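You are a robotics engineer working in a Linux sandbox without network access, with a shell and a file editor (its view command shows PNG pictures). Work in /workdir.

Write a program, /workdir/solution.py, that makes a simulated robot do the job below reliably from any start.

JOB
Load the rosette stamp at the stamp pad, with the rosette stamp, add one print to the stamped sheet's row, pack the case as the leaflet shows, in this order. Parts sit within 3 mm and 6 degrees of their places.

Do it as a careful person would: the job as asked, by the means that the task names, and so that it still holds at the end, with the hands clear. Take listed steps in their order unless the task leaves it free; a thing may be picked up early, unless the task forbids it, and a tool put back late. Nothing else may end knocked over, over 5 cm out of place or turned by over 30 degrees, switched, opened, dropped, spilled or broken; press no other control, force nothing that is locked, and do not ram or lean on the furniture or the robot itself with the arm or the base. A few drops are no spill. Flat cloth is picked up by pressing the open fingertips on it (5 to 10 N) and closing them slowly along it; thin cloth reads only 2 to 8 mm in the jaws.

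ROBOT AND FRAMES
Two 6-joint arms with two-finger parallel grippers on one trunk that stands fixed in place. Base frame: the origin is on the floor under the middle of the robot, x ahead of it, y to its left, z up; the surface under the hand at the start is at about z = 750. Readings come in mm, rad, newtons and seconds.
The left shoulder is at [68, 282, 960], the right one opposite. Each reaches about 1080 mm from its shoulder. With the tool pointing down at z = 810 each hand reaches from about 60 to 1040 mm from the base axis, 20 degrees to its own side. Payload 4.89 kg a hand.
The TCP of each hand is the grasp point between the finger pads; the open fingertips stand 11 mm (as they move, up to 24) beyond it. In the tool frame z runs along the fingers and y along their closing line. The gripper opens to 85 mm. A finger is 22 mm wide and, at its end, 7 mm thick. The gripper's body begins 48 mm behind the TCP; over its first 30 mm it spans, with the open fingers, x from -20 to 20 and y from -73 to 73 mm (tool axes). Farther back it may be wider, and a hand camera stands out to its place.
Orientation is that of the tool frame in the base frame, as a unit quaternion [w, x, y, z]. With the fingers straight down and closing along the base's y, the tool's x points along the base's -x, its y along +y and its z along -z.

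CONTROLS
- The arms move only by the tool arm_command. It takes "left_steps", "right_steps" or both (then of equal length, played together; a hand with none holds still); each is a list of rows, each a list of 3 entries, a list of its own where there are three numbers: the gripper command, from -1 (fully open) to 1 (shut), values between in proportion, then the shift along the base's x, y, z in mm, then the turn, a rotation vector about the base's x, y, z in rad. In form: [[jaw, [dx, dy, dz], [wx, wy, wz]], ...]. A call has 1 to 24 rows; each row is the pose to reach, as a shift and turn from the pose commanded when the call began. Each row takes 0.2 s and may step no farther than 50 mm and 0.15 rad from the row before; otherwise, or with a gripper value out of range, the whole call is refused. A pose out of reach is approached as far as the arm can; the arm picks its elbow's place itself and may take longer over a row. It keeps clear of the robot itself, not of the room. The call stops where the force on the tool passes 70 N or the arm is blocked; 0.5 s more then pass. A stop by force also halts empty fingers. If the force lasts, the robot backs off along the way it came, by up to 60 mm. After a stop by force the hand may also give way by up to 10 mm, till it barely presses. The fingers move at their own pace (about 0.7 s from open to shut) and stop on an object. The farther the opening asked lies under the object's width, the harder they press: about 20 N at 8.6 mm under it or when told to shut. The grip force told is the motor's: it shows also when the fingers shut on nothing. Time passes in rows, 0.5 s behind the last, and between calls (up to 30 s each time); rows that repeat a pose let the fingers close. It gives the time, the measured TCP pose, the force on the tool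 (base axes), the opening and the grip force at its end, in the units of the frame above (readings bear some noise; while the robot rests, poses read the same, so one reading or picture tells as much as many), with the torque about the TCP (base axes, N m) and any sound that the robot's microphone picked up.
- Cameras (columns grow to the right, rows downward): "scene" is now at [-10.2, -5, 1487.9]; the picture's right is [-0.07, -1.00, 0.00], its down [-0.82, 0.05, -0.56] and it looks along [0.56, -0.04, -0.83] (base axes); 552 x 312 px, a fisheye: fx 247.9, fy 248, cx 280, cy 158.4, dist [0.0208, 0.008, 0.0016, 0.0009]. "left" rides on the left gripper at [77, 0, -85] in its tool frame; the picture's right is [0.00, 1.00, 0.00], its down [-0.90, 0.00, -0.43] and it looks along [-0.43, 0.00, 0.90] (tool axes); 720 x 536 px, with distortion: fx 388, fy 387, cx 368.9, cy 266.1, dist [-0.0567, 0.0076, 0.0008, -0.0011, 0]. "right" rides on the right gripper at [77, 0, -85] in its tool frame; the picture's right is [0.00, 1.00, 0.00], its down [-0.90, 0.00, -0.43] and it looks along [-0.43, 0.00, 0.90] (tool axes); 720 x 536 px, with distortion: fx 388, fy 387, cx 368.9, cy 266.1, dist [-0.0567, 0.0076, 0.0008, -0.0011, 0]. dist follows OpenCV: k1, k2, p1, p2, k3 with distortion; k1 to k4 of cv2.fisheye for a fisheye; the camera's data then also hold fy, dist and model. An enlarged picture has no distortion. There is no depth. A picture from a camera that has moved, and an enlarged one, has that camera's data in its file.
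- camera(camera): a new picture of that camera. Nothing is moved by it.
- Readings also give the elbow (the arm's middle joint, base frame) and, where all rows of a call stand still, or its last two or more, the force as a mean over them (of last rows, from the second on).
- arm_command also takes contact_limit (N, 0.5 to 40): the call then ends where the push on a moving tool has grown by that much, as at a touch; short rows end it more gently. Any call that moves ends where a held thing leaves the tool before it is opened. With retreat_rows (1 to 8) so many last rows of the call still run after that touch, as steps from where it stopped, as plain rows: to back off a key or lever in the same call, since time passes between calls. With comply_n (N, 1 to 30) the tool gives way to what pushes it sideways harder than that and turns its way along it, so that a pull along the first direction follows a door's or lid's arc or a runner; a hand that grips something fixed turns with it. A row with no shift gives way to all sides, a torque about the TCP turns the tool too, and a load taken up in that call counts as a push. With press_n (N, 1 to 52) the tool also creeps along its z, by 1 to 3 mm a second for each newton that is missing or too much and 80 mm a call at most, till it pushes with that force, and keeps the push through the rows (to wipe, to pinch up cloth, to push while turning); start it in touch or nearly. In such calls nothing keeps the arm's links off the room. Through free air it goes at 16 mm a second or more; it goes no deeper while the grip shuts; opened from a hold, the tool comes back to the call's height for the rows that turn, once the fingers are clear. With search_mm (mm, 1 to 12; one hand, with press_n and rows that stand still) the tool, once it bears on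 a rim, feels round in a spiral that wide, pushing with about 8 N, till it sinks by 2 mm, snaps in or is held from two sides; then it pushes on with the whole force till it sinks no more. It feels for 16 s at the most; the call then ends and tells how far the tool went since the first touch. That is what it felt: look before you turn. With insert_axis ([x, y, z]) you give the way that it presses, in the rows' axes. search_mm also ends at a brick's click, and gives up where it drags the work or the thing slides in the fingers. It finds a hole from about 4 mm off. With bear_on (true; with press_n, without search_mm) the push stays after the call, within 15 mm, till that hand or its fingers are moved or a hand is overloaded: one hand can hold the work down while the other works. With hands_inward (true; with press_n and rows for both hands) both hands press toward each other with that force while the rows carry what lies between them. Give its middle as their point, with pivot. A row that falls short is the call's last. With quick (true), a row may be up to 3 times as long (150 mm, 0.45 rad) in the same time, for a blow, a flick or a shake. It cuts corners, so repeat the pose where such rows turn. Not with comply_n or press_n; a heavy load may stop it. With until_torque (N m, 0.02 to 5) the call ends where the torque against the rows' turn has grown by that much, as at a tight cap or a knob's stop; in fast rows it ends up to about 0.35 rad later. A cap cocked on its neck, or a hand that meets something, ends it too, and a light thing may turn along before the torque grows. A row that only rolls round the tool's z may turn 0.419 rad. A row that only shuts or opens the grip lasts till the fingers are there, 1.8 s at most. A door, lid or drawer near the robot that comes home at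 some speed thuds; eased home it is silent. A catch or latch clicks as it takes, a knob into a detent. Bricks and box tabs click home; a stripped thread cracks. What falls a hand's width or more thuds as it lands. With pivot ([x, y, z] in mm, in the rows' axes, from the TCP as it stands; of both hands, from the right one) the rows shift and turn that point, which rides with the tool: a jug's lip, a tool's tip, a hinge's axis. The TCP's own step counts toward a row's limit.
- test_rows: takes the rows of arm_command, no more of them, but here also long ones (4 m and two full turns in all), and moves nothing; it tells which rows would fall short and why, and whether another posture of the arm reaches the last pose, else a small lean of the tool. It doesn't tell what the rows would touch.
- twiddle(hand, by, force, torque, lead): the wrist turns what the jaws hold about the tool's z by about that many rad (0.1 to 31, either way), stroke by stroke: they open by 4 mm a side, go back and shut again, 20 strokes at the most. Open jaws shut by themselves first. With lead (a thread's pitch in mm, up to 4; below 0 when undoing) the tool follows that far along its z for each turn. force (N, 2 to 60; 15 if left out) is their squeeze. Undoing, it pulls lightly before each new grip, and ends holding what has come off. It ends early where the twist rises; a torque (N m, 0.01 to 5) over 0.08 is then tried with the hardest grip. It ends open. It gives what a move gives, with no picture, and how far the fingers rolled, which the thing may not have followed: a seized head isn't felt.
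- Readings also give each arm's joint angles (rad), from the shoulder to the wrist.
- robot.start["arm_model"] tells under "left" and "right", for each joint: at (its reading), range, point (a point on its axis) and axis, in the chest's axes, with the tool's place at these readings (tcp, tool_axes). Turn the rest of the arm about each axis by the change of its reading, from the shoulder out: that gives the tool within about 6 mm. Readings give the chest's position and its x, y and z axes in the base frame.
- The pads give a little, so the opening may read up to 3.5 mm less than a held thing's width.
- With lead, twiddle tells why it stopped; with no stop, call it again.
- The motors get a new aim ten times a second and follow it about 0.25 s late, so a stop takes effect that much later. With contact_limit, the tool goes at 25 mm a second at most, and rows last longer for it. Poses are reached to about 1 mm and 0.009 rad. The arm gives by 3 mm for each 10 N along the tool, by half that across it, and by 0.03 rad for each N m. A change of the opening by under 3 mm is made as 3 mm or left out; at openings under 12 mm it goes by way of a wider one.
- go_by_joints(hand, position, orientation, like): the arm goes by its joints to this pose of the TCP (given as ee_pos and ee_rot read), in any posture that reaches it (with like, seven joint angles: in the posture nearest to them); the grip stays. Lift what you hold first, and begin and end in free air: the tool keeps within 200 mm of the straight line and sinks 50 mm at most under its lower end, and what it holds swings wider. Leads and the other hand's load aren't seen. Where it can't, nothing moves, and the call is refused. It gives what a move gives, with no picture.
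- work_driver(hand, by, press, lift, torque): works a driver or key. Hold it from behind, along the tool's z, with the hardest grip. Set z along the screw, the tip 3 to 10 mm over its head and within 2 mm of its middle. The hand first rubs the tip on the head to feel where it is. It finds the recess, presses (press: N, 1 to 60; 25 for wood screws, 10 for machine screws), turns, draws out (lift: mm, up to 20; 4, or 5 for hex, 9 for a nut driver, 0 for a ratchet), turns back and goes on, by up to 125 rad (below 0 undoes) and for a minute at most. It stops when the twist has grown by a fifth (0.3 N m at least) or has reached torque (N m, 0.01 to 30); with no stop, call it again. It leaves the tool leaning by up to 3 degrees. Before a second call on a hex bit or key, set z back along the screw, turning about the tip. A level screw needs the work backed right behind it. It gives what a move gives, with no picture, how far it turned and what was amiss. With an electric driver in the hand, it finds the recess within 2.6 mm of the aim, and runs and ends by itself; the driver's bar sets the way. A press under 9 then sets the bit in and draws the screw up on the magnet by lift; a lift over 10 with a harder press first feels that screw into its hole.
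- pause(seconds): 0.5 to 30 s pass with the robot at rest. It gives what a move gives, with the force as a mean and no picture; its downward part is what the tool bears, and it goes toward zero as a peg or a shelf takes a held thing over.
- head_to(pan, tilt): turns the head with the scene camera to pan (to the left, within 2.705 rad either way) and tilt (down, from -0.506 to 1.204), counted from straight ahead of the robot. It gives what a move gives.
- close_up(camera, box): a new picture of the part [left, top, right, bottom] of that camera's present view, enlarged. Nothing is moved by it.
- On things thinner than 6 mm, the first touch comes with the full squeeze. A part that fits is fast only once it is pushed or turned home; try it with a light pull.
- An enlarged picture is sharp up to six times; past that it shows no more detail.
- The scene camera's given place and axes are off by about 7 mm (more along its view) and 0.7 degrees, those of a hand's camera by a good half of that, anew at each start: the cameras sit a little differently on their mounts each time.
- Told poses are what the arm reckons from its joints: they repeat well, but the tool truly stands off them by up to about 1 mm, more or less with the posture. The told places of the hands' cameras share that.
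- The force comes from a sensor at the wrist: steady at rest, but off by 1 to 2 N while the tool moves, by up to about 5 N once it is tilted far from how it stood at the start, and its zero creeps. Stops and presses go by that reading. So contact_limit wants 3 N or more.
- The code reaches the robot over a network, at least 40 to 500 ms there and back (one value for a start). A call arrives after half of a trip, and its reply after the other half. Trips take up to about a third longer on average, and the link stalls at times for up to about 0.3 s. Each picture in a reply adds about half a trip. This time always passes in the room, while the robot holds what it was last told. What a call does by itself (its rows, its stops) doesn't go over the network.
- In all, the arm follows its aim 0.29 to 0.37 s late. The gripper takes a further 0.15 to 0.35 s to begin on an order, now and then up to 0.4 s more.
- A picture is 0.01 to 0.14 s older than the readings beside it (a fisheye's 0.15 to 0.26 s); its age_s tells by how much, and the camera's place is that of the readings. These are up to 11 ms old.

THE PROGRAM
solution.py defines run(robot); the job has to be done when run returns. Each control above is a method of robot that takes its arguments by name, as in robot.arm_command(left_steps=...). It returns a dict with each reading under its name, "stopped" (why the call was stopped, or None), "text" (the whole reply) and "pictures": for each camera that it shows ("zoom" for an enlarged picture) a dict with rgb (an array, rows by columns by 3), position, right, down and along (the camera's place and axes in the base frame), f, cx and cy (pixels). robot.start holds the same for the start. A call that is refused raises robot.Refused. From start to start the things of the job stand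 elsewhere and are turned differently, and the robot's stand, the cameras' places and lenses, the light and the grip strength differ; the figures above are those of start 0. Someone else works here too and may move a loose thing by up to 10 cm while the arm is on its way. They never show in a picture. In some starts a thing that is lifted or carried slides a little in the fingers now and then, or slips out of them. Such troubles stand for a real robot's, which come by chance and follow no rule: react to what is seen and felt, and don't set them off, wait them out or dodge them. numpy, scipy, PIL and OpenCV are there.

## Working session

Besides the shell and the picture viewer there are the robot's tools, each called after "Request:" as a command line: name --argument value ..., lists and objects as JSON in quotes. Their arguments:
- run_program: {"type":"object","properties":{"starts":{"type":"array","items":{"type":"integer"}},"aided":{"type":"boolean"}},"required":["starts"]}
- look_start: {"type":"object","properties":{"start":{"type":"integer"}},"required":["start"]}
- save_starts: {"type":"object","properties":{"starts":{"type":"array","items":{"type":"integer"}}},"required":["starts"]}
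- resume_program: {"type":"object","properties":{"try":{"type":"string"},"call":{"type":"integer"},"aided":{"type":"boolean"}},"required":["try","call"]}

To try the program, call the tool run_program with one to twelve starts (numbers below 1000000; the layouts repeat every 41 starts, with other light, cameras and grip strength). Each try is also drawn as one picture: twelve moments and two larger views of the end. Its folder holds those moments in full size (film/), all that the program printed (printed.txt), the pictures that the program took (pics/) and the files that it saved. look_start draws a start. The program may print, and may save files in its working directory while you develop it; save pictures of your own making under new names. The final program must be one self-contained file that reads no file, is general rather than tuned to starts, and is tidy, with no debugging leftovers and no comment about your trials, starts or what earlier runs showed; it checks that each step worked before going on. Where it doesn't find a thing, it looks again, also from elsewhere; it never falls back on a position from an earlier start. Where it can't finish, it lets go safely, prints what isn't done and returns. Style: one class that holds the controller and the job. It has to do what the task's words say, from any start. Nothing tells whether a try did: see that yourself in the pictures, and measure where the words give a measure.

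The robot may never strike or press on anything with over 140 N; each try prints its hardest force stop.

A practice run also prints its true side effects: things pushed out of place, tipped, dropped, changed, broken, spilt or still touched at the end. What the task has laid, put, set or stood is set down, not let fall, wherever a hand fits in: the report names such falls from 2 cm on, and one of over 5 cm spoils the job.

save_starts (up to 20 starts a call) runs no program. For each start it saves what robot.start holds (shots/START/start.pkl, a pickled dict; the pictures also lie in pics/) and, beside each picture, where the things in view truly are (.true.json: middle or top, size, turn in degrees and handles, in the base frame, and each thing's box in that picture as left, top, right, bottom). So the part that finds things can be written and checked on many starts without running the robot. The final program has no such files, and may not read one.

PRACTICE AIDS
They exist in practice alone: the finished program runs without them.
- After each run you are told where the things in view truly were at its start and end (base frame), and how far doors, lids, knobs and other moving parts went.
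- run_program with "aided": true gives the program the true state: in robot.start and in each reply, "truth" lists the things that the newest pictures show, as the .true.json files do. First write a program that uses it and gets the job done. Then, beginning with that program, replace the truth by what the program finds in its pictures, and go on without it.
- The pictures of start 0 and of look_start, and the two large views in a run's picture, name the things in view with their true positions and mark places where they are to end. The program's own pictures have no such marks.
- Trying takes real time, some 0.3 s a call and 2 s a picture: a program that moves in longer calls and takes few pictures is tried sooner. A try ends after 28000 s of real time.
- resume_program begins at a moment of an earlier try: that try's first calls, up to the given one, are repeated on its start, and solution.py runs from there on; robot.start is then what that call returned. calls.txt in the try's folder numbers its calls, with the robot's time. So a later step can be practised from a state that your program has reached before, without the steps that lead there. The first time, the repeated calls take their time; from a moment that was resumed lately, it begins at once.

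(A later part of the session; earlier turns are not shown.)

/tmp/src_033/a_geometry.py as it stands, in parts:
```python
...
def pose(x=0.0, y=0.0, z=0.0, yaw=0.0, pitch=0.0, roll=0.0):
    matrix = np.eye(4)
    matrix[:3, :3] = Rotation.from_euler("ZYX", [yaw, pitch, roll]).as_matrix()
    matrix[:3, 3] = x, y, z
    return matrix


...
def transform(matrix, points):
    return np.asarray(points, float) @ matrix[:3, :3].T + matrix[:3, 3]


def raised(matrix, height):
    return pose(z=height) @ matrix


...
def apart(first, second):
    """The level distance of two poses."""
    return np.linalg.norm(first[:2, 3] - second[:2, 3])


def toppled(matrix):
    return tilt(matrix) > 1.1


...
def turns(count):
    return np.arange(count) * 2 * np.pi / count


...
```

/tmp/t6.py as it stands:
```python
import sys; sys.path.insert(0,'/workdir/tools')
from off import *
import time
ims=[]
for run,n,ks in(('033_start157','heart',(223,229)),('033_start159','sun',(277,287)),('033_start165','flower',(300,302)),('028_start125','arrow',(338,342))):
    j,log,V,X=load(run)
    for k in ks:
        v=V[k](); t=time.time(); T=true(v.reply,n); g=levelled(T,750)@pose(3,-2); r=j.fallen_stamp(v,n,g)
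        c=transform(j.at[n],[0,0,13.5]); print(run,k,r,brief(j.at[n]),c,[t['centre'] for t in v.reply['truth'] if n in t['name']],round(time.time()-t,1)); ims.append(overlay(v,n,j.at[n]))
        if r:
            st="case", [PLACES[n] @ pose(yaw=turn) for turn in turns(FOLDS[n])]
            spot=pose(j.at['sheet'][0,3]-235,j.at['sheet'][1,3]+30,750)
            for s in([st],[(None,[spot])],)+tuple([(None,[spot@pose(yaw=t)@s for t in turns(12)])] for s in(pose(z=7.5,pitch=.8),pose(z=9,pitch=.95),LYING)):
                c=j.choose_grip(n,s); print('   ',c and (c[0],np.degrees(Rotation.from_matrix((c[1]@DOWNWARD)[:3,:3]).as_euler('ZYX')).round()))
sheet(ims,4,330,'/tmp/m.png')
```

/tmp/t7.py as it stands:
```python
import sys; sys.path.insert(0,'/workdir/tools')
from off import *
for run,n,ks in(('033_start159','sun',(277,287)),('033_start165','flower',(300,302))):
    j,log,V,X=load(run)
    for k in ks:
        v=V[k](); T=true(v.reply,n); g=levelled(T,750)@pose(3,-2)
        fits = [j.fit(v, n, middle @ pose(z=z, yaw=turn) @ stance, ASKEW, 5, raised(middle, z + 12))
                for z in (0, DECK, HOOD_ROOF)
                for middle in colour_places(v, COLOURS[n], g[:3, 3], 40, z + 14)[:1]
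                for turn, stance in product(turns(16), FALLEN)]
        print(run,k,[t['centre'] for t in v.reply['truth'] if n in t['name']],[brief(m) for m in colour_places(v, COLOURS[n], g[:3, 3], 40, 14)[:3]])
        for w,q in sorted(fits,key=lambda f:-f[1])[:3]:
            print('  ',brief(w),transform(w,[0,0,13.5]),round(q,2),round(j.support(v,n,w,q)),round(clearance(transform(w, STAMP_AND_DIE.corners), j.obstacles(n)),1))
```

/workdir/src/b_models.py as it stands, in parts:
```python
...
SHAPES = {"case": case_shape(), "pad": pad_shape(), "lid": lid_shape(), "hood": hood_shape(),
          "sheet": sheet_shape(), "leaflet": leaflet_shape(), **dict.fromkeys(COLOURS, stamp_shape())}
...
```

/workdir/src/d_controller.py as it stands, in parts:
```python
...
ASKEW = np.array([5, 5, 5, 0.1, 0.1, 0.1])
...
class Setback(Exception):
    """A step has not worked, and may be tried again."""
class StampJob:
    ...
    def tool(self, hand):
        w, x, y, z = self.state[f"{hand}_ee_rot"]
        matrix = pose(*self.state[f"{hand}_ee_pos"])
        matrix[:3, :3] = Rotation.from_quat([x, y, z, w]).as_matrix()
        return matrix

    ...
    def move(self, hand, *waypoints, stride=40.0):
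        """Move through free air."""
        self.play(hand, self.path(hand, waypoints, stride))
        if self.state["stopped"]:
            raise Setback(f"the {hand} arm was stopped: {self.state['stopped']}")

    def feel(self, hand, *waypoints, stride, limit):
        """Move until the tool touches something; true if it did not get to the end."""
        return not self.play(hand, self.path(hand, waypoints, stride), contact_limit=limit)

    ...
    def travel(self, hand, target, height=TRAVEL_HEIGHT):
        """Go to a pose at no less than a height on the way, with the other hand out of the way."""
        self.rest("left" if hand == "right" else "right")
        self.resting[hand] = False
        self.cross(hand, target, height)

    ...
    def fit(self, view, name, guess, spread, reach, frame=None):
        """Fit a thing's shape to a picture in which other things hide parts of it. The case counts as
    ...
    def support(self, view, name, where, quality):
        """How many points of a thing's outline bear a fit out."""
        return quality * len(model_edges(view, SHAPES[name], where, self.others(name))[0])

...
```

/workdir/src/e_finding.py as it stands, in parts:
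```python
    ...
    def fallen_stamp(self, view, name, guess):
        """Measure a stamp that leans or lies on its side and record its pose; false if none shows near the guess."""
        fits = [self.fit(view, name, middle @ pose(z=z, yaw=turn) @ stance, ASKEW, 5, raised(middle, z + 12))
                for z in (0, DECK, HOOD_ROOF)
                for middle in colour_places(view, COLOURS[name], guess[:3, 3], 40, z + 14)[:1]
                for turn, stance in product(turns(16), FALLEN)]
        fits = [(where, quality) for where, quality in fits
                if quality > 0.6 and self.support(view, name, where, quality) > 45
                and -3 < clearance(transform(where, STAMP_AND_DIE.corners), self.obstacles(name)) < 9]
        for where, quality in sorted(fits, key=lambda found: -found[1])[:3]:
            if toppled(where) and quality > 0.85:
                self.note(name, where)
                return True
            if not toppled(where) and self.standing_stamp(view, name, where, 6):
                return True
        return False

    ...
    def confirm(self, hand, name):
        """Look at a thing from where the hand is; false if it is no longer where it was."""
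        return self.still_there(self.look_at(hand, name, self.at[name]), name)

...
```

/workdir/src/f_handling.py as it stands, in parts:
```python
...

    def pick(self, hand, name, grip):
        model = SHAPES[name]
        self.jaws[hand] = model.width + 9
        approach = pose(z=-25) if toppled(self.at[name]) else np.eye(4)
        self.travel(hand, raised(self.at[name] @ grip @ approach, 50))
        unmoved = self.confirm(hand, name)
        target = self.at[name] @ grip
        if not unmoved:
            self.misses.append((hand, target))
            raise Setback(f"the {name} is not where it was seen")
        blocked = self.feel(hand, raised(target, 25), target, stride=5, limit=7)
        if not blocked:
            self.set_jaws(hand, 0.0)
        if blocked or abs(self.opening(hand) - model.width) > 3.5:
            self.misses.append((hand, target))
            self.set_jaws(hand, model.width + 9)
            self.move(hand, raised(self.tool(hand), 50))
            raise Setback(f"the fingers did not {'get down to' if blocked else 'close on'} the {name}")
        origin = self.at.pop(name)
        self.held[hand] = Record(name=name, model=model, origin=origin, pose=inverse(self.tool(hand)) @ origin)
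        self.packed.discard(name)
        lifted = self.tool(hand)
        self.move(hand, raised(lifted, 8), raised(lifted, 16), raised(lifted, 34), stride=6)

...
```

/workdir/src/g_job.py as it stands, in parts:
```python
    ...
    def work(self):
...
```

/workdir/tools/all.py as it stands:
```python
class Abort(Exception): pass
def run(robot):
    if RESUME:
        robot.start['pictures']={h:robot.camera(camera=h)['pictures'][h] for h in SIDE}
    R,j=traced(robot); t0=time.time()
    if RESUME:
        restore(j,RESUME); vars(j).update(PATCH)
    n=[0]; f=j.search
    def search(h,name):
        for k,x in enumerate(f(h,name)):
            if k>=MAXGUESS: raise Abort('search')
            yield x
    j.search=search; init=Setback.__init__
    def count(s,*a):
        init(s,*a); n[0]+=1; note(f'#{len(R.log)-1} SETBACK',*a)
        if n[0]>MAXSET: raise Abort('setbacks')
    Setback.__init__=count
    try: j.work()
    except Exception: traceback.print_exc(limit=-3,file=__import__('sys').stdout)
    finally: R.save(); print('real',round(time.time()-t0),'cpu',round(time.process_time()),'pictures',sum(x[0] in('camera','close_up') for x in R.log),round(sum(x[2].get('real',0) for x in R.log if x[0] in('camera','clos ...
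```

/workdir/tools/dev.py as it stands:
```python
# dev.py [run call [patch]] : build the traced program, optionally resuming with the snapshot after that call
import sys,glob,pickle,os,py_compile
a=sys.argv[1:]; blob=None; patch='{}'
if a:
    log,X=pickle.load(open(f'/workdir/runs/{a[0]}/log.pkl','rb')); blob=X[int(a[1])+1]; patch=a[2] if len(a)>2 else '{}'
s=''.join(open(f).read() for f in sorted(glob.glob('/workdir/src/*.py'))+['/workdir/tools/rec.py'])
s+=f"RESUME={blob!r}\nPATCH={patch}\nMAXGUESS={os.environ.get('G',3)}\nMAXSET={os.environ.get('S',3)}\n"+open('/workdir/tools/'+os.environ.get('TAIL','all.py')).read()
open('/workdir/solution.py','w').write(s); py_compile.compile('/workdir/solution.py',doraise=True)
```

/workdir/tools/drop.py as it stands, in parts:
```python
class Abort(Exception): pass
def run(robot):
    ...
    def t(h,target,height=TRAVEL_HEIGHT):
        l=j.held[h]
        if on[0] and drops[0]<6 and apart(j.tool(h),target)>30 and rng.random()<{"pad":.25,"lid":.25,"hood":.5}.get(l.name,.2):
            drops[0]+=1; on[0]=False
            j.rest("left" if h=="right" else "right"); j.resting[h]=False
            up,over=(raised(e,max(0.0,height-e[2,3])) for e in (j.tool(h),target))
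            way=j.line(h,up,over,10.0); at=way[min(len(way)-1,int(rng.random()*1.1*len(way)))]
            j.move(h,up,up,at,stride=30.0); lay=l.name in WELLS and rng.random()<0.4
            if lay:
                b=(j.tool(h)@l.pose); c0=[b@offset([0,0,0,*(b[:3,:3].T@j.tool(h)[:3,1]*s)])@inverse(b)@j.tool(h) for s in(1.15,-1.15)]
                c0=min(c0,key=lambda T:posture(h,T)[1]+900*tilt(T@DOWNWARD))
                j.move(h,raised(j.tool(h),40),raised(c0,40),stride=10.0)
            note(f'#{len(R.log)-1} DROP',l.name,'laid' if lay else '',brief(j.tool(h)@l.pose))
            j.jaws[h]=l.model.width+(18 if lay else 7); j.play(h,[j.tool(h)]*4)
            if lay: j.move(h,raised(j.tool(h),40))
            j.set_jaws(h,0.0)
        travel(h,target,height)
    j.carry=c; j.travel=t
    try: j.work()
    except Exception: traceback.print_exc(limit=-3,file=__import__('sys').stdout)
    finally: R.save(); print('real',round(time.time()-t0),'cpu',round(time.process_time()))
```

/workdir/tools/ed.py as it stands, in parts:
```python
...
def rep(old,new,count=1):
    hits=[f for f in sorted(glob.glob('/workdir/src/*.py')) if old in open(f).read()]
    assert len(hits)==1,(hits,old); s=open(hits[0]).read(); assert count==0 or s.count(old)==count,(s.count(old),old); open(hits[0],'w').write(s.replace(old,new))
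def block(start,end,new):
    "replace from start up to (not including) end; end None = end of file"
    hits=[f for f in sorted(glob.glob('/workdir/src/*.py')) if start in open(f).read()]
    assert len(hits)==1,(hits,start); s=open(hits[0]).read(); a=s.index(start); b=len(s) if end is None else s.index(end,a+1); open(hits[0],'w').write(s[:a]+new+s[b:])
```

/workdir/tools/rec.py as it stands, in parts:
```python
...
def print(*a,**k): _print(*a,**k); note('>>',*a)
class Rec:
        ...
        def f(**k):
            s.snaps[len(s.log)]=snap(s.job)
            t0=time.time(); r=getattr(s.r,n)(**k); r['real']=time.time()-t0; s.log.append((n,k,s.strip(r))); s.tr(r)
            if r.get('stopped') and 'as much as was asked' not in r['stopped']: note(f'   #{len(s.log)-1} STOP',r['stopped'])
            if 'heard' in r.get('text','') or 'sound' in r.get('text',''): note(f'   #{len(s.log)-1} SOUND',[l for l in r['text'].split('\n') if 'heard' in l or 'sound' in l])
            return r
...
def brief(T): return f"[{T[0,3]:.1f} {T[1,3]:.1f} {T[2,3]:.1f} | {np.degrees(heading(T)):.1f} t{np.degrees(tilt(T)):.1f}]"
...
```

```bash
cd /workdir; cat >> /tmp/t7.py <<'E'
        for w,q in sorted(fits,key=lambda f:-f[1]*min(60,j.support(v,n,w,f[1])))[:0]: pass
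        good=[f for f in fits if j.support(v,n,*f)>45]
        for w,q in sorted(good,key=lambda f:-f[1])[:5]:
            w2,q2=j.fit(v,n,w,ASKEW,3,pose(*transform(w,[0,0,13.5])))
            print('     re',brief(w),round(q,2),brief(w2),round(q2,2))
        T0=pose(*[t['centre'] for t in v.reply['truth'] if n in t['name']][0])
        best=max((j.fit(v,n,T0@pose(yaw=a,pitch=1.57)@pose(z=-13.5),ASKEW,3,T0) for a in turns(36)),key=lambda f:f[1]); print('    truth',brief(best[0]),best[1])
E
python3 /tmp/t7.py | grep -v "^   \["
```

```text
033_start159 277 [[560.0, -205.0, 770.0]] ['[562.77 -206.66 750.00 | 0.0 t0.0]']
     re [572.78 -202.89 769.52 | 1.2 t113.3] 0.66 [572.55 -203.21 773.86 | 1.5 t114.4] 0.94
     re [569.53 -200.94 760.11 | -157.0 t54.7] 0.61 [570.05 -200.96 758.84 | -157.2 t55.2] 0.65
     re [566.24 -209.78 796.31 | 180.0 t53.7] 0.59 [566.11 -209.90 796.67 | -179.8 t53.3] 0.58
     re [552.30 -211.61 773.46 | 22.5 t54.0] 0.59 [552.15 -211.98 774.24 | 22.3 t54.6] 0.53
     re [568.05 -206.39 761.84 | -179.7 t55.6] 0.56 [568.22 -206.09 761.99 | -179.9 t56.6] 0.52
    truth [572.86 -202.80 769.78 | -178.1 t88.9] 0.9924812030075187
033_start159 287 [[560.0, -205.0, 770.0]] ['[564.27 -205.16 750.00 | 0.0 t0.0]']
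     re [571.56 -201.25 777.89 | 20.8 t112.8] 0.77 [572.65 -202.09 774.78 | 21.0 t112.3] 0.93
     re [573.85 -203.80 767.30 | -176.8 t88.3] 0.72 [573.33 -202.53 769.42 | -168.5 t89.4] 0.99
     re [573.32 -200.48 766.25 | -55.9 t90.0] 0.61 [573.41 -202.42 769.07 | -117.0 t89.7] 0.99
     re [569.51 -200.70 779.42 | -125.7 t89.8] 0.6 [569.77 -200.81 779.21 | -72.8 t90.0] 0.61
     re [570.79 -204.90 760.01 | -179.5 t54.8] 0.57 [570.88 -204.33 759.33 | -179.3 t55.2] 0.6
    truth [573.31 -202.60 769.58 | -177.7 t89.5] 1.0
033_start165 300 [[535.0, -337.0, 770.0]] ['[534.57 -337.44 750.00 | 0.0 t0.0]', '[531.57 -311.94 750.00 | 0.0 t0.0]']
     re [526.92 -348.46 769.35 | 116.8 t89.8] 0.98 [526.89 -348.39 770.07 | 143.6 t90.0] 0.93
     re [531.89 -345.23 762.22 | 68.1 t53.6] 0.5 [531.96 -345.26 762.29 | 68.2 t53.4] 0.5
     re [528.36 -323.77 793.16 | -90.5 t29.8] 0.48 [528.23 -323.70 793.52 | -90.8 t29.9] 0.49
     re [532.31 -324.20 779.83 | -76.7 t89.8] 0.48 [532.24 -324.34 779.88 | 87.3 t90.4] 0.43
     re [535.49 -340.96 773.96 | 112.1 t52.3] 0.47 [535.42 -340.87 773.47 | 112.1 t50.8] 0.46
    truth [526.87 -348.36 770.26 | 179.8 t90.3] 0.9420289855072463
033_start165 302 [[535.0, -337.0, 770.0]] ['[534.57 -335.94 750.00 | 0.0 t0.0]']
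     re [526.55 -347.91 769.54 | -156.6 t91.0] 0.93 [526.51 -347.90 769.97 | -167.2 t91.0] 0.94
     re [531.02 -344.70 761.92 | 67.1 t55.3] 0.53 [530.98 -344.76 762.16 | 66.9 t55.6] 0.53
     re [533.56 -328.79 762.17 | -89.7 t54.1] 0.53 [533.00 -329.01 763.20 | -89.6 t53.1] 0.5
     re [529.61 -330.47 774.33 | -67.7 t52.8] 0.52 [529.72 -330.81 773.27 | -67.7 t51.2] 0.55
     re [531.01 -328.02 772.26 | -89.5 t56.3] 0.51 [531.23 -328.15 771.45 | -89.6 t56.9] 0.55
    truth [526.50 -347.90 770.05 | -152.4 t90.9] 0.9462434131667998
```

```bash
cd /workdir/tools; cat > /tmp/e.py <<'E'
from ed import *
rep('''        fits = [(where, quality) for where, quality in fits
                if quality > 0.6 and self.support(view, name, where, quality) > 45
                and -3 < clearance''','''        fits = [self.fit(view, name, where, ASKEW, 3, where @ pose(z=12)) for where, quality in fits if quality > 0.55]
        fits = [(where, quality) for where, quality in fits
                if self.support(view, name, where, quality) > 45
                and -4 < clearance''')
block('''    def pick(self, hand, name, grip):''','''        if not blocked:
''','''    def pick(self, hand, name, grip):
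        """Grip a thing and lift it. The fingers come straight down, but pass under a toppled stamp's rim."""
        model = SHAPES[name]
        approach = pose(z=-20 * toppled(self.at[name]))
        self.jaws[hand] = model.width + 9
        self.travel(hand, raised(self.at[name] @ grip @ approach, 50))
        unmoved = self.confirm(hand, name)
        target = self.at[name] @ grip
        if not unmoved:
            self.misses.append((hand, target))
            raise Setback(f"the {name} is not where it was seen")
        blocked = self.feel(hand, raised(target @ approach, 25), target @ approach, target, stride=5, limit=7)
''')
E
cat ed.py; PYTHONPATH=. python3 /tmp/e.py; cd ..; grep -n -A26 "def pick" src/f_handling.py; python3 /tmp/t6.py | grep -v "^    "
```

```text
import glob
def rep(old,new,count=1):
    hits=[f for f in sorted(glob.glob('/workdir/src/*.py')) if old in open(f).read()]
    assert len(hits)==1,(hits,old); s=open(hits[0]).read(); assert count==0 or s.count(old)==count,(s.count(old),old); open(hits[0],'w').write(s.replace(old,new))
def block(start,end,new):
    "replace from start up to (not including) end; end None = end of file"
    hits=[f for f in sorted(glob.glob('/workdir/src/*.py')) if start in open(f).read()]
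    assert len(hits)==1,(hits,start); s=open(hits[0]).read(); a=s.index(start); b=len(s) if end is None else s.index(end,a+1); open(hits[0],'w').write(s[:a]+new+s[b:])
49:    def pick(self, hand, name, grip):
50-        """Grip a thing and lift it. The fingers come straight down, but pass under a toppled stamp's rim."""
51-        model = SHAPES[name]
52-        approach = pose(z=-20 * toppled(self.at[name]))
53-        self.jaws[hand] = model.width + 9
54-        self.travel(hand, raised(self.at[name] @ grip @ approach, 50))
55-        unmoved = self.confirm(hand, name)
56-        target = self.at[name] @ grip
57-        if not unmoved:
58-            self.misses.append((hand, target))
59-            raise Setback(f"the {name} is not where it was seen")
60-        blocked = self.feel(hand, raised(target @ approach, 25), target @ approach, target, stride=5, limit=7)
61-        if not blocked:
62-            self.set_jaws(hand, 0.0)
63-        if blocked or abs(self.opening(hand) - model.width) > 3.5:
64-            self.misses.append((hand, target))
65-            self.set_jaws(hand, model.width + 9)
66-            self.move(hand, raised(self.tool(hand), 50))
67-            raise Setback(f"the fingers did not {'get down to' if blocked else 'close on'} the {name}")
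68-        origin = self.at.pop(name)
69-        self.held[hand] = Record(name=name, model=model, origin=origin, pose=inverse(self.tool(hand)) @ origin)
70-        self.packed.discard(name)
71-        lifted = self.tool(hand)
72-        self.move(hand, raised(lifted, 8), raised(lifted, 16), raised(lifted, 34), stride=6)
73-
74-    def carry(self, hand, where):
75-        """Bring the held thing over a pose, as low as is safe on the way."""
033_start157 223 True [716.42 -246.53 763.25 | -31.2 t48.4] [ 714.15 -236.7   772.22] [[714.0, -237.0, 771.0]] 17.4
033_start157 229 True [716.28 -246.04 762.48 | -31.3 t47.6] [ 714.   -236.35  771.59] [[714.0, -237.0, 771.0]] 16.8
033_start159 277 True [572.55 -203.21 773.87 | 8.4 t114.4] [ 560.39 -205.    768.29] [[560.0, -205.0, 770.0]] 13.1
033_start159 287 True [573.33 -202.53 769.41 | -168.9 t89.4] [ 560.08 -205.12  769.56] [[560.0, -205.0, 770.0]] 13.3
033_start165 300 True [526.89 -348.39 770.07 | -129.9 t90.0] [ 535.55 -338.04  770.06] [[535.0, -337.0, 770.0]] 13.0
033_start165 302 True [526.51 -347.90 769.97 | -130.0 t91.0] [ 535.19 -337.57  769.73] [[535.0, -337.0, 770.0]] 13.2
028_start125 338 True [762.58 -151.69 759.60 | -80.8 t31.0] [ 769.53 -151.68  771.17] [[771.0, -152.0, 770.0]] 19.4
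028_start125 342 True [762.71 -151.60 759.65 | -81.0 t31.0] [ 769.66 -151.6   771.23] [[771.0, -152.0, 770.0]] 21.4
```

```bash
cd /workdir; python3 - <<'E'
s=open('tools/drop.py').read()
s=s.replace('''drops[0]<6 and apart(j.tool(h),target)>30 and rng.random()<{"pad":.25,"lid":.25,"hood":.5}.get(l.name,.2)''','''drops[0]<3 and apart(j.tool(h),target)>30 and rng.random()<{"rosette":.45,"star":.6}.get(l.name,0)''')
s=s.replace("rng.random()<0.4","rng.random()<0.9").replace("int(rng.random()*1.1*len(way))","int(rng.random()*0.8*len(way))")
s=s.replace("j.move(h,raised(j.tool(h),40),raised(c0,40),stride=10.0)","j.move(h,raised(j.tool(h),22),raised(c0,22),stride=10.0)")
s=s.replace("    try: j.work()","    st=j.steps; j.steps=lambda:st()[:15]\n    try: j.work()")
open('tools/drop2.py','w').write(s)
E
S=12 G=8 TAIL=drop2.py python3 tools/dev.py
```

```text
(no output)
```

Request:
run_program --starts '[167,168,169,170,171,172,173,174]' --aided true

```text
start 167: the program ran to its end; ended at 671 s after 285 calls; force stops 0; side effects: none; picture: runs/034_start167/film.png
truly, at the start (base frame, mm): rosette stamp middle [964.0, 96.0, 763.0], turned -119.0 degrees; stamp pad middle [887.0, 194.0, 757.0], turned -64.0 degrees; stamped sheet middle [822.0, -41.0, 750.0], its own corners [[674.0, 65.0, 750.0], [673.0, -145.0, 750.0], [970.0, -146.0, 750.0], [971.0, 64.0, 750.0]], 100% lying open; stamp case middle [614.0, -314.0, 756.0], turned -73.0 degrees; stamp pad lid middle [886.0, 193.0, 758.0], turned -64.0 degrees; star stamp middle [715.0, 178.0, 763.0], turned -159.0 degrees; heart stamp middle [919.0, -235.0, 767.0], turned -57.0 degrees; sun stamp middle [920.0, -281.0, 767.0], turned -93.0 degrees; moon stamp middle [927.0, -322.0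, 767.0], turned -63.0 degrees; flower stamp middle [877.0, -240.0, 767.0], turned -56.0 degrees; arrow stamp middle [881.0, -327.0, 767.0], turned -73.0 degrees; clear hood middle [774.0, -290.0, 778.0], turned -90.0 degrees; invoice middle [755.0, -525.0, 750.0], its own corners [[646.0, -457.0, 750.0], [654.0, -605.0, 750.0], [864.0, -594.0, 750.0], [856.0, -446.0, 750.0]], 100% lying open; leaf stamp middle [876.0, -288.0, 767.0], turned -59.0 degrees; drop stamp middle [887.0, -370.0, 767.0], turned -107.0 degrees; picture stamp tray middle [903.0, -303.0, 756.0], turned -85.0 degrees
truly, at the end (base frame, mm): rosette stamp middle [634.0, -313.0, 769.0], turned 108.0 degrees; stamp pad middle [594.0, -249.0, 763.0], turned -72.0 degrees; stamped sheet middle [818.0, -32.0, 750.0], its own corners [[677.0, 83.0, 750.0], [663.0, -127.0, 750.0], [960.0, -146.0, 750.0], [973.0, 64.0, 750.0]], 100% lying open; stamp case middle [614.0, -314.0, 756.0], turned -73.0 degrees; stamp pad lid middle [593.0, -249.0, 764.0], turned -73.0 degrees; star stamp middle [644.0, -345.0, 769.0], turned 143.0 degrees; moon stamp middle [927.0, -322.0, 767.0], turned -63.0 degrees; arrow stamp middle [881.0, -327.0, 767.0], turned -73.0 degrees; clear hood middle [774.0, -290.0, 778.0], turned -90.0 degrees
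truly, parts that move: red ink pad lid turns from 0 (shut) to 125 (open) degrees: -0 at the start, -0 to -0 on the way, -0 at the end; phrase stamp wheel turns from 0 (shut) to 270 (open) degrees: 0 at the start, 0 to 0 on the way, 0 at the end; pre-inked stamp top slides from 0 (shut) to 8 (open) mm: -0 at the start, -0 to -0 on the way, -0 at the end; blue ink pad lid turns from 0 (shut) to 125 (open) degrees: -0 at the start, -0 to -0 on the way, -0 at the end
Trying again: the rosette slipped out of the fingers.
Trying again: the rosette lies on its side.
Trying again: the rosette slipped out of the fingers.
Trying again: the rosette slipped out of the fingers.
The print is made and the case is packed.
real 1501 cpu 105

start 168: the program ran to its end; ended at 573 s after 252 calls; force stops 0; side effects: none; picture: runs/034_start168/film.png
truly, at the start (base frame, mm): rosette stamp middle [828.0, 293.0, 763.0], turned -148.0 degrees; stamp pad middle [774.0, 418.0, 757.0], turned -56.0 degrees; stamped sheet middle [722.0, 109.0, 750.0], its own corners [[574.0, 215.0, 750.0], [573.0, 5.0, 750.0], [870.0, 4.0, 750.0], [871.0, 214.0, 750.0]], 100% lying open; stamp case middle [548.0, -129.0, 756.0], turned -92.0 degrees; stamp pad lid middle [773.0, 417.0, 758.0], turned -56.0 degrees; star stamp middle [627.0, 243.0, 763.0], turned 140.0 degrees; heart stamp middle [827.0, -58.0, 767.0], turned -61.0 degrees; sun stamp middle [824.0, -104.0, 767.0], turned -97.0 degrees; moon stamp middle [827.0, -146.0, 767.0], turned -68.0 degrees; flower stamp middle [784.0, -60.0, 767.0], turned -61.0 degrees; arrow stamp middle [781.0, -146.0, 767.0], turned -78.0 degrees; clear hood middle [693.0, -127.0, 778.0], turned -90.0 degrees; leaf stamp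 middle [779.0, -108.0, 767.0], turned -64.0 degrees; drop stamp middle [784.0, -190.0, 767.0], turned -112.0 degrees; picture stamp tray middle [805.0, -125.0, 756.0], turned -90.0 degrees; invoice middle [655.0, -375.0, 750.0], its own corners [[546.0, -307.0, 750.0], [554.0, -455.0, 750.0], [764.0, -444.0, 750.0], [756.0, -296.0, 750.0]], 100% lying open
truly, at the end (base frame, mm): rosette stamp middle [568.0, -136.0, 769.0], turned 88.0 degrees; stamp pad middle [551.0, -62.0, 763.0], turned -92.0 degrees; stamped sheet middle [722.0, 109.0, 750.0], its own corners [[574.0, 215.0, 750.0], [573.0, 5.0, 750.0], [870.0, 4.0, 750.0], [871.0, 214.0, 750.0]], 100% lying open; stamp case middle [548.0, -129.0, 756.0], turned -92.0 degrees; stamp pad lid middle [550.0, -61.0, 764.0], turned -92.0 degrees; star stamp middle [567.0, -169.0, 769.0], turned 52.0 degrees; arrow stamp middle [781.0, -146.0, 767.0], turned -78.0 degrees; clear hood middle [693.0, -127.0, 778.0], turned -90.0 degrees; rocker blotter middle [580.0, -565.0, 778.0], turned -84.0 degrees; seal press lever middle [620.0, -813.0, 832.0], turned to -0.0 degrees (shut 0.0, open 31.0); seal press die middle [620.0, -757.0, 770.0], slid to -0.0 (shut 0.0, open 4.0); seal press middle [620.0, -805.0, 778.0], turned 180.0 degrees; phrase stamp middle [680.0, -535.0, 794.0], turned -95.0 degrees
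truly, parts that move: red ink pad lid turns from 0 (shut) to 125 (open) degrees: -0 at the start, -0 to -0 on the way, -0 at the end; seal press lever turns from 0 (shut) to 31 (open) degrees: -0 at the start, -0 to -0 on the way, -0 at the end; seal press die slides from 0 (shut) to 4 (open) mm: -0 at the start, -0 to -0 on the way, -0 at the end
Trying again: the rosette slipped out of the fingers.
Trying again: the rosette slipped out of the fingers.
Trying again: the star slipped out of the fingers.
The print is made and the case is packed.
real 1196 cpu 65

start 169: the program ran to its end; ended at 550 s after 241 calls; force stops 0; side effects: none; picture: runs/034_start169/film.png
truly, at the start (base frame, mm): rosette stamp middle [826.0, 183.0, 763.0], turned -93.0 degrees; stamp pad middle [856.0, 296.0, 757.0], turned -29.0 degrees; stamped sheet middle [722.0, 59.0, 750.0], its own corners [[574.0, 165.0, 750.0], [573.0, -45.0, 750.0], [870.0, -46.0, 750.0], [871.0, 164.0, 750.0]], 100% lying open; stamp case middle [563.0, -219.0, 756.0], turned -91.0 degrees; stamp pad lid middle [855.0, 295.0, 758.0], turned -29.0 degrees; star stamp middle [652.0, 221.0, 763.0], turned 103.0 degrees; heart stamp middle [826.0, -124.0, 767.0], turned -65.0 degrees; sun stamp middle [820.0, -171.0, 767.0], turned -101.0 degrees; moon stamp middle [821.0, -212.0, 767.0], turned -71.0 degrees; flower stamp middle [783.0, -124.0, 767.0], turned -65.0 degrees; arrow stamp middle [775.0, -210.0, 767.0], turned -81.0 degrees; clear hood middle [679.0, -181.0, 778.0], turned -92.0 degrees; drop stamp middle [775.0, -254.0, 767.0], turned -116.0 degrees; invoice middle [655.0, -425.0, 750.0], its own corners [[546.0, -357.0, 750.0], [554.0, -505.0, 750.0], [764.0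, -494.0, 750.0], [756.0, -346.0, 750.0]], 100% lying open; leaf stamp middle [775.0, -171.0, 767.0], turned -68.0 degrees; tick stamp middle [818.0, -258.0, 767.0], turned -95.0 degrees
truly, at the end (base frame, mm): rosette stamp middle [583.0, -225.0, 769.0], turned -90.0 degrees; stamp pad middle [563.0, -152.0, 763.0], turned -91.0 degrees; stamped sheet middle [723.0, 60.0, 750.0], its own corners [[576.0, 166.0, 750.0], [573.0, -44.0, 750.0], [870.0, -47.0, 750.0], [873.0, 163.0, 750.0]], 100% lying open; stamp case middle [563.0, -219.0, 756.0], turned -91.0 degrees; stamp pad lid middle [563.0, -152.0, 764.0], turned -91.0 degrees; star stamp middle [582.0, -258.0, 769.0], turned 54.0 degrees; flower stamp middle [783.0, -124.0, 767.0], turned -65.0 degrees; arrow stamp middle [775.0, -210.0, 767.0], turned -81.0 degrees; clear hood middle [679.0, -181.0, 778.0], turned -92.0 degrees; rocker blotter middle [580.0, -615.0, 778.0], turned -84.0 degrees; seal press lever middle [620.0, -863.0, 832.0], turned to -0.0 degrees (shut 0.0, open 31.0); seal press die middle [620.0, -807.0, 770.0], slid to -0.0 (shut 0.0, open 4.0); phrase stamp middle [680.0, -585.0, 794.0], turned -95.0 degrees
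truly, parts that move: red ink pad lid turns from 0 (shut) to 125 (open) degrees: -0 at the start, -0 to -0 on the way, -0 at the end; seal press lever turns from 0 (shut) to 31 (open) degrees: -0 at the start, -0 to -0 on the way, -0 at the end; seal press die slides from 0 (shut) to 4 (open) mm: -0 at the start, -0 to -0 on the way, -0 at the end
Trying again: the rosette slipped out of the fingers.
Trying again: the rosette slipped out of the fingers.
The print is made and the case is packed.
real 1252 cpu 62

start 170: the program ran to its end; ended at 562 s after 258 calls; force stops 0; side effects: none; picture: runs/034_start170/film.png
truly, at the start (base frame, mm): rosette stamp middle [799.0, 270.0, 763.0], turned -120.0 degrees; stamp pad middle [845.0, 359.0, 757.0], turned -79.0 degrees; stamped sheet middle [722.0, 109.0, 750.0], its own corners [[574.0, 215.0, 750.0], [573.0, 5.0, 750.0], [870.0, 4.0, 750.0], [871.0, 214.0, 750.0]], 100% lying open; stamp case middle [498.0, -143.0, 756.0], turned -83.0 degrees; stamp pad lid middle [844.0, 359.0, 758.0], turned -79.0 degrees; star stamp middle [624.0, 306.0, 763.0], turned -90.0 degrees; heart stamp middle [827.0, -58.0, 767.0], turned -61.0 degrees; sun stamp middle [824.0, -104.0, 767.0], turned -97.0 degrees; moon stamp middle [827.0, -146.0, 767.0], turned -68.0 degrees; flower stamp middle [784.0, -60.0, 767.0], turned -61.0 degrees; arrow stamp middle [781.0, -146.0, 767.0], turned -78.0 degrees; clear hood middle [680.0, -152.0, 778.0], turned -83.0 degrees; leaf stamp middle [779.0, -108.0, 767.0], turned -64.0 degrees; drop stamp middle [784.0, -190.0, 767.0], turned -112.0 degrees; invoice middle [655.0, -375.0, 750.0], its own corners [[546.0, -307.0, 750.0], [554.0, -455.0, 750.0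], [764.0, -444.0, 750.0], [756.0, -296.0, 750.0]], 100% lying open; picture stamp tray middle [805.0, -125.0, 756.0], turned -90.0 degrees
truly, at the end (base frame, mm): rosette stamp middle [518.0, -147.0, 769.0], turned 96.0 degrees; stamp pad middle [490.0, -76.0, 763.0], turned -84.0 degrees; stamped sheet middle [722.0, 109.0, 750.0], its own corners [[574.0, 215.0, 750.0], [573.0, 5.0, 750.0], [870.0, 4.0, 750.0], [871.0, 214.0, 750.0]], 100% lying open; stamp case middle [498.0, -143.0, 756.0], turned -83.0 degrees; stamp pad lid middle [489.0, -76.0, 764.0], turned -83.0 degrees; star stamp middle [522.0, -180.0, 769.0], turned -156.0 degrees; moon stamp middle [827.0, -146.0, 767.0], turned -68.0 degrees; flower stamp middle [784.0, -60.0, 767.0], turned -61.0 degrees; arrow stamp middle [781.0, -146.0, 767.0], turned -78.0 degrees; clear hood middle [680.0, -152.0, 778.0], turned -83.0 degrees; rocker blotter middle [580.0, -565.0, 778.0], turned -84.0 degrees; seal press lever middle [620.0, -813.0, 832.0], turned to -0.0 degrees (shut 0.0, open 31.0); seal press die middle [620.0, -757.0, 770.0], slid to -0.0 (shut 0.0, open 4.0); seal press middle [620.0, -805.0, 778.0], turned 180.0 degrees; phrase stamp middle [680.0, -535.0, 794.0], turned -95.0 degrees
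truly, parts that move: seal press lever turns from 0 (shut) to 31 (open) degrees: -0 at the start, -0 to -0 on the way, -0 at the end; seal press die slides from 0 (shut) to 4 (open) mm: -0 at the start, -0 to -0 on the way, -0 at the end; red ink pad lid turns from 0 (shut) to 125 (open) degrees: -0 at the start, -0 to -0 on the way, -0 at the end
Trying again: the rosette slipped out of the fingers.
Trying again: the rosette slipped out of the fingers.
Trying again: the rosette slipped out of the fingers.
The print is made and the case is packed.
real 1296 cpu 72

start 171: the program ran to its end; ended at 631 s after 266 calls; force stops 0; side effects: none; picture: runs/034_start171/film.png
truly, at the start (base frame, mm): rosette stamp middle [863.0, 46.0, 763.0], turned -100.0 degrees; stamp pad middle [839.0, 141.0, 757.0], turned -41.0 degrees; stamped sheet middle [722.0, -90.0, 750.0], its own corners [[574.0, 15.0, 750.0], [573.0, -195.0, 750.0], [870.0, -196.0, 750.0], [871.0, 14.0, 750.0]], 100% lying open; stamp case middle [514.0, -356.0, 756.0], turned -114.0 degrees; stamp pad lid middle [838.0, 140.0, 758.0], turned -41.0 degrees; star stamp middle [718.0, 94.0, 763.0], turned -141.0 degrees; heart stamp middle [827.0, -258.0, 767.0], turned -61.0 degrees; sun stamp middle [824.0, -304.0, 767.0], turned -97.0 degrees; moon stamp middle [827.0, -346.0, 767.0], turned -68.0 degrees; flower stamp middle [784.0, -260.0, 767.0], turned -61.0 degrees; arrow stamp middle [781.0, -346.0, 767.0], turned -78.0 degrees; clear hood middle [684.0, -358.0, 778.0], turned -88.0 degrees; leaf stamp middle [779.0, -308.0, 767.0], turned -64.0 degrees; drop stamp middle [784.0, -390.0, 767.0], turned -112.0 degrees; picture stamp tray middle [805.0, -325.0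, 756.0], turned -90.0 degrees; invoice middle [655.0, -575.0, 750.0], its own corners [[546.0, -507.0, 750.0], [554.0, -654.0, 750.0], [764.0, -643.0, 750.0], [756.0, -496.0, 750.0]], 100% lying open
truly, at the end (base frame, mm): rosette stamp middle [530.0, -369.0, 769.0], turned -114.0 degrees; stamp pad middle [541.0, -294.0, 763.0], turned -114.0 degrees; stamped sheet middle [722.0, -90.0, 750.0], its own corners [[574.0, 15.0, 750.0], [573.0, -195.0, 750.0], [870.0, -196.0, 750.0], [871.0, 14.0, 750.0]], 100% lying open; stamp case middle [514.0, -356.0, 756.0], turned -114.0 degrees; stamp pad lid middle [540.0, -294.0, 764.0], turned -113.0 degrees; star stamp middle [516.0, -400.0, 769.0], turned 174.0 degrees; clear hood middle [684.0, -358.0, 778.0], turned -88.0 degrees; rocker blotter middle [580.0, -765.0, 778.0], turned -84.0 degrees; phrase stamp middle [680.0, -735.0, 794.0], turned -95.0 degrees
truly, parts that move: red ink pad lid turns from 0 (shut) to 125 (open) degrees: -0 at the start, -0 to -0 on the way, -0 at the end; phrase stamp wheel turns from 0 (shut) to 270 (open) degrees: 0 at the start, 0 to 0 on the way, 0 at the end; pre-inked stamp top slides from 0 (shut) to 8 (open) mm: -0 at the start, -0 to -0 on the way, -0 at the end
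Trying again: the pad slipped out of the fingers.
Trying again: the rosette slipped out of the fingers.
Trying again: the rosette slipped out of the fingers.
Trying again: the rosette slipped out of the fingers.
The print is made and the case is packed.
real 1317 cpu 81

start 172: the program ran to its end; ended at 520 s after 222 calls; force stops 0; side effects: none; picture: runs/034_start172/film.png
truly, at the start (base frame, mm): rosette stamp middle [931.0, 107.0, 763.0], turned -140.0 degrees; stamp pad middle [875.0, 265.0, 757.0], turned -49.0 degrees; stamped sheet middle [822.0, -41.0, 750.0], its own corners [[674.0, 65.0, 750.0], [673.0, -145.0, 750.0], [970.0, -146.0, 750.0], [971.0, 64.0, 750.0]], 100% lying open; stamp case middle [640.0, -300.0, 756.0], turned -103.0 degrees; stamp pad lid middle [874.0, 264.0, 758.0], turned -49.0 degrees; star stamp middle [800.0, 131.0, 763.0], turned 100.0 degrees; heart stamp middle [927.0, -208.0, 767.0], turned -61.0 degrees; sun stamp middle [924.0, -255.0, 767.0], turned -97.0 degrees; moon stamp middle [927.0, -296.0, 767.0], turned -68.0 degrees; flower stamp middle [884.0, -210.0, 767.0], turned -61.0 degrees; arrow stamp middle [881.0, -297.0, 767.0], turned -78.0 degrees; clear hood middle [785.0, -279.0, 778.0], turned -92.0 degrees; leaf stamp middle [879.0, -258.0, 767.0], turned -64.0 degrees
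truly, at the end (base frame, mm): rosette stamp middle [659.0, -310.0, 769.0], turned 78.0 degrees; stamp pad middle [654.0, -235.0, 763.0], turned -102.0 degrees; stamped sheet middle [822.0, -41.0, 750.0], its own corners [[674.0, 65.0, 750.0], [673.0, -145.0, 750.0], [970.0, -146.0, 750.0], [971.0, 64.0, 750.0]], 100% lying open; stamp case middle [640.0, -300.0, 756.0], turned -103.0 degrees; stamp pad lid middle [653.0, -234.0, 764.0], turned -102.0 degrees; star stamp middle [651.0, -343.0, 769.0], turned 41.0 degrees; heart stamp middle [927.0, -208.0, 767.0], turned -61.0 degrees; clear hood middle [785.0, -279.0, 778.0], turned -92.0 degrees
truly, parts that move: red ink pad lid turns from 0 (shut) to 125 (open) degrees: -0 at the start, -0 to -0 on the way, -0 at the end; phrase stamp wheel turns from 0 (shut) to 270 (open) degrees: 0 at the start, 0 to 0 on the way, 0 at the end
Trying again: the rosette does not sit right.
The print is made and the case is packed.
real 1158 cpu 63

start 173: the program ran to its end; ended at 632 s after 288 calls; force stops 0; side effects: none; picture: runs/034_start173/film.png
truly, at the start (base frame, mm): rosette stamp middle [884.0, 212.0, 763.0], turned -128.0 degrees; stamp pad middle [816.0, 305.0, 757.0], turned -57.0 degrees; stamped sheet middle [822.0, 9.0, 750.0], its own corners [[674.0, 115.0, 750.0], [673.0, -95.0, 750.0], [970.0, -96.0, 750.0], [971.0, 114.0, 750.0]], 100% lying open; stamp case middle [646.0, -260.0, 756.0], turned -96.0 degrees; stamp pad lid middle [814.0, 304.0, 758.0], turned -57.0 degrees; star stamp middle [700.0, 194.0, 763.0], turned 73.0 degrees; heart stamp middle [923.0, -139.0, 767.0], turned -60.0 degrees; sun stamp middle [921.0, -185.0, 767.0], turned -96.0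 degrees; moon stamp middle [925.0, -227.0, 767.0], turned -67.0 degrees; flower stamp middle [880.0, -141.0, 767.0], turned -60.0 degrees; arrow stamp middle [879.0, -228.0, 767.0], turned -77.0 degrees; clear hood middle [783.0, -245.0, 778.0], turned -88.0 degrees; invoice middle [755.0, -475.0, 750.0], its own corners [[646.0, -407.0, 750.0], [654.0, -555.0, 750.0], [864.0, -544.0, 750.0], [856.0, -396.0, 750.0]], 100% lying open; drop stamp middle [882.0, -271.0, 767.0], turned -111.0 degrees; leaf stamp middle [876.0, -189.0, 767.0], turned -63.0 degrees; picture stamp tray middle [902.0, -206.0, 756.0], turned -89.0 degrees
truly, at the end (base frame, mm): rosette stamp middle [666.0, -267.0, 769.0], turned 85.0 degrees; stamp pad middle [653.0, -193.0, 763.0], turned -96.0 degrees; stamped sheet middle [823.0, 9.0, 750.0], its own corners [[675.0, 115.0, 750.0], [673.0, -95.0, 750.0], [970.0, -97.0, 750.0], [972.0, 113.0, 750.0]], 100% lying open; stamp case middle [646.0, -260.0, 756.0], turned -96.0 degrees; stamp pad lid middle [652.0, -193.0, 764.0], turned -96.0 degrees; star stamp middle [663.0, -300.0, 769.0], turned 121.0 degrees; heart stamp middle [923.0, -139.0, 767.0], turned -60.0 degrees; sun stamp middle [921.0, -185.0, 767.0], turned -96.0 degrees; moon stamp middle [925.0, -227.0, 767.0], turned -67.0 degrees; flower stamp middle [880.0, -141.0, 767.0], turned -60.0 degrees; arrow stamp middle [879.0, -228.0, 767.0], turned -77.0 degrees; clear hood middle [783.0, -245.0, 778.0], turned -88.0 degrees; rocker blotter middle [680.0, -665.0, 778.0], turned -84.0 degrees
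truly, parts that move: red ink pad lid turns from 0 (shut) to 125 (open) degrees: -0 at the start, -0 to -0 on the way, -0 at the end; phrase stamp wheel turns from 0 (shut) to 270 (open) degrees: 0 at the start, 0 to 0 on the way, 0 at the end; pre-inked stamp top slides from 0 (shut) to 8 (open) mm: -0 at the start, -0 to -0 on the way, -0 at the end
Trying again: the rosette slipped out of the fingers.
Trying again: the rosette slipped out of the fingers.
Trying again: the star slipped out of the fingers.
Trying again: the star slipped out of the fingers.
The print is made and the case is packed.
real 1353 cpu 94

start 174: the program ran to its end; ended at 690 s after 171 calls; force stops 0; side effects: none; picture: runs/034_start174/film.png
truly, at the start (base frame, mm): rosette stamp middle [854.0, 97.0, 763.0], turned -129.0 degrees; stamp pad middle [834.0, 232.0, 757.0], turned -91.0 degrees; stamped sheet middle [722.0, -40.0, 750.0], its own corners [[574.0, 65.0, 750.0], [573.0, -145.0, 750.0], [870.0, -146.0, 750.0], [871.0, 64.0, 750.0]], 100% lying open; stamp case middle [517.0, -308.0, 756.0], turned -101.0 degrees; stamp pad lid middle [833.0, 232.0, 758.0], turned -91.0 degrees; star stamp middle [747.0, 91.0, 763.0], turned -51.0 degrees; heart stamp middle [827.0, -208.0, 767.0], turned -61.0 degrees; sun stamp middle [824.0, -254.0, 767.0], turned -97.0 degrees; moon stamp middle [827.0, -296.0, 767.0], turned -68.0 degrees; flower stamp middle [784.0, -210.0, 767.0], turned -61.0 degrees; arrow stamp middle [781.0, -296.0, 767.0], turned -78.0 degrees; clear hood middle [666.0, -309.0, 778.0], turned -99.0 degrees; invoice middle [655.0, -525.0, 750.0], its own corners [[546.0, -457.0, 750.0], [554.0, -604.0, 750.0], [764.0, -593.0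, 750.0], [756.0, -446.0, 750.0]], 100% lying open; drop stamp middle [784.0, -340.0, 767.0], turned -112.0 degrees; leaf stamp middle [779.0, -258.0, 767.0], turned -64.0 degrees; picture stamp tray middle [805.0, -275.0, 756.0], turned -90.0 degrees
truly, at the end (base frame, mm): rosette stamp middle [430.0, 12.0, 761.0], turned -119.0 degrees; stamp pad middle [488.0, -7.0, 757.0], turned -32.0 degrees; stamped sheet middle [722.0, -40.0, 750.0], its own corners [[574.0, 65.0, 750.0], [573.0, -145.0, 750.0], [870.0, -146.0, 750.0], [871.0, 64.0, 750.0]], 100% lying open; stamp case middle [517.0, -308.0, 756.0], turned -101.0 degrees; stamp pad lid middle [489.0, 142.0, 756.0], turned -32.0 degrees; star stamp middle [747.0, 91.0, 763.0], turned -51.0 degrees; heart stamp middle [827.0, -208.0, 767.0], turned -61.0 degrees; sun stamp middle [824.0, -254.0, 767.0], turned -97.0 degrees; moon stamp middle [827.0, -296.0, 767.0], turned -68.0 degrees; flower stamp middle [784.0, -210.0, 767.0], turned -61.0 degrees; clear hood middle [666.0, -309.0, 778.0], turned -99.0 degrees; rocker blotter middle [580.0, -715.0, 778.0], turned -84.0 degrees; phrase stamp middle [680.0, -685.0, 794.0], turned -95.0 degrees; leaf stamp middle [779.0, -258.0, 767.0], turned -64.0 degrees
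truly, parts that move: red ink pad lid turns from 0 (shut) to 125 (open) degrees: -0 at the start, -0 to -0 on the way, -0 at the end
Trying again: the rosette slipped out of the fingers.
Trying again: the rosette lies on its side.
Trying again: the rosette lies on its side.
Trying again: the rosette lies on its side.
Trying again: the rosette lies on its side.
Trying again: the fingers did not close on the rosette.
Trying again: the rosette lies on its side.
Trying again: the rosette lies on its side.
Trying again: the fingers did not close on the rosette.
Trying again: the rosette lies on its side.
Trying again: the rosette lies on its side.
Trying again: the rosette lies on its side.
Traceback (most recent call last):
  File "solution.py", line 1270, in take
    self.stand_up(name)
    ~~~~~~~~~~~~~^^^^^^
  File "solution.py", line 1295, in stand_up
    raise Setback(f"the {name} lies on its side")
          ~~~~~~~^^^^^^^^^^^^^^^^^^^^^^^^^^^^^^^^
  File "solution.py", line 1559, in count
    if n[0]>MAXSET: raise Abort('setbacks')
                    ^^^^^^^^^^^^^^^^^^^^^^^
<run_path>.Abort: setbacks
real 1596 cpu 402
```

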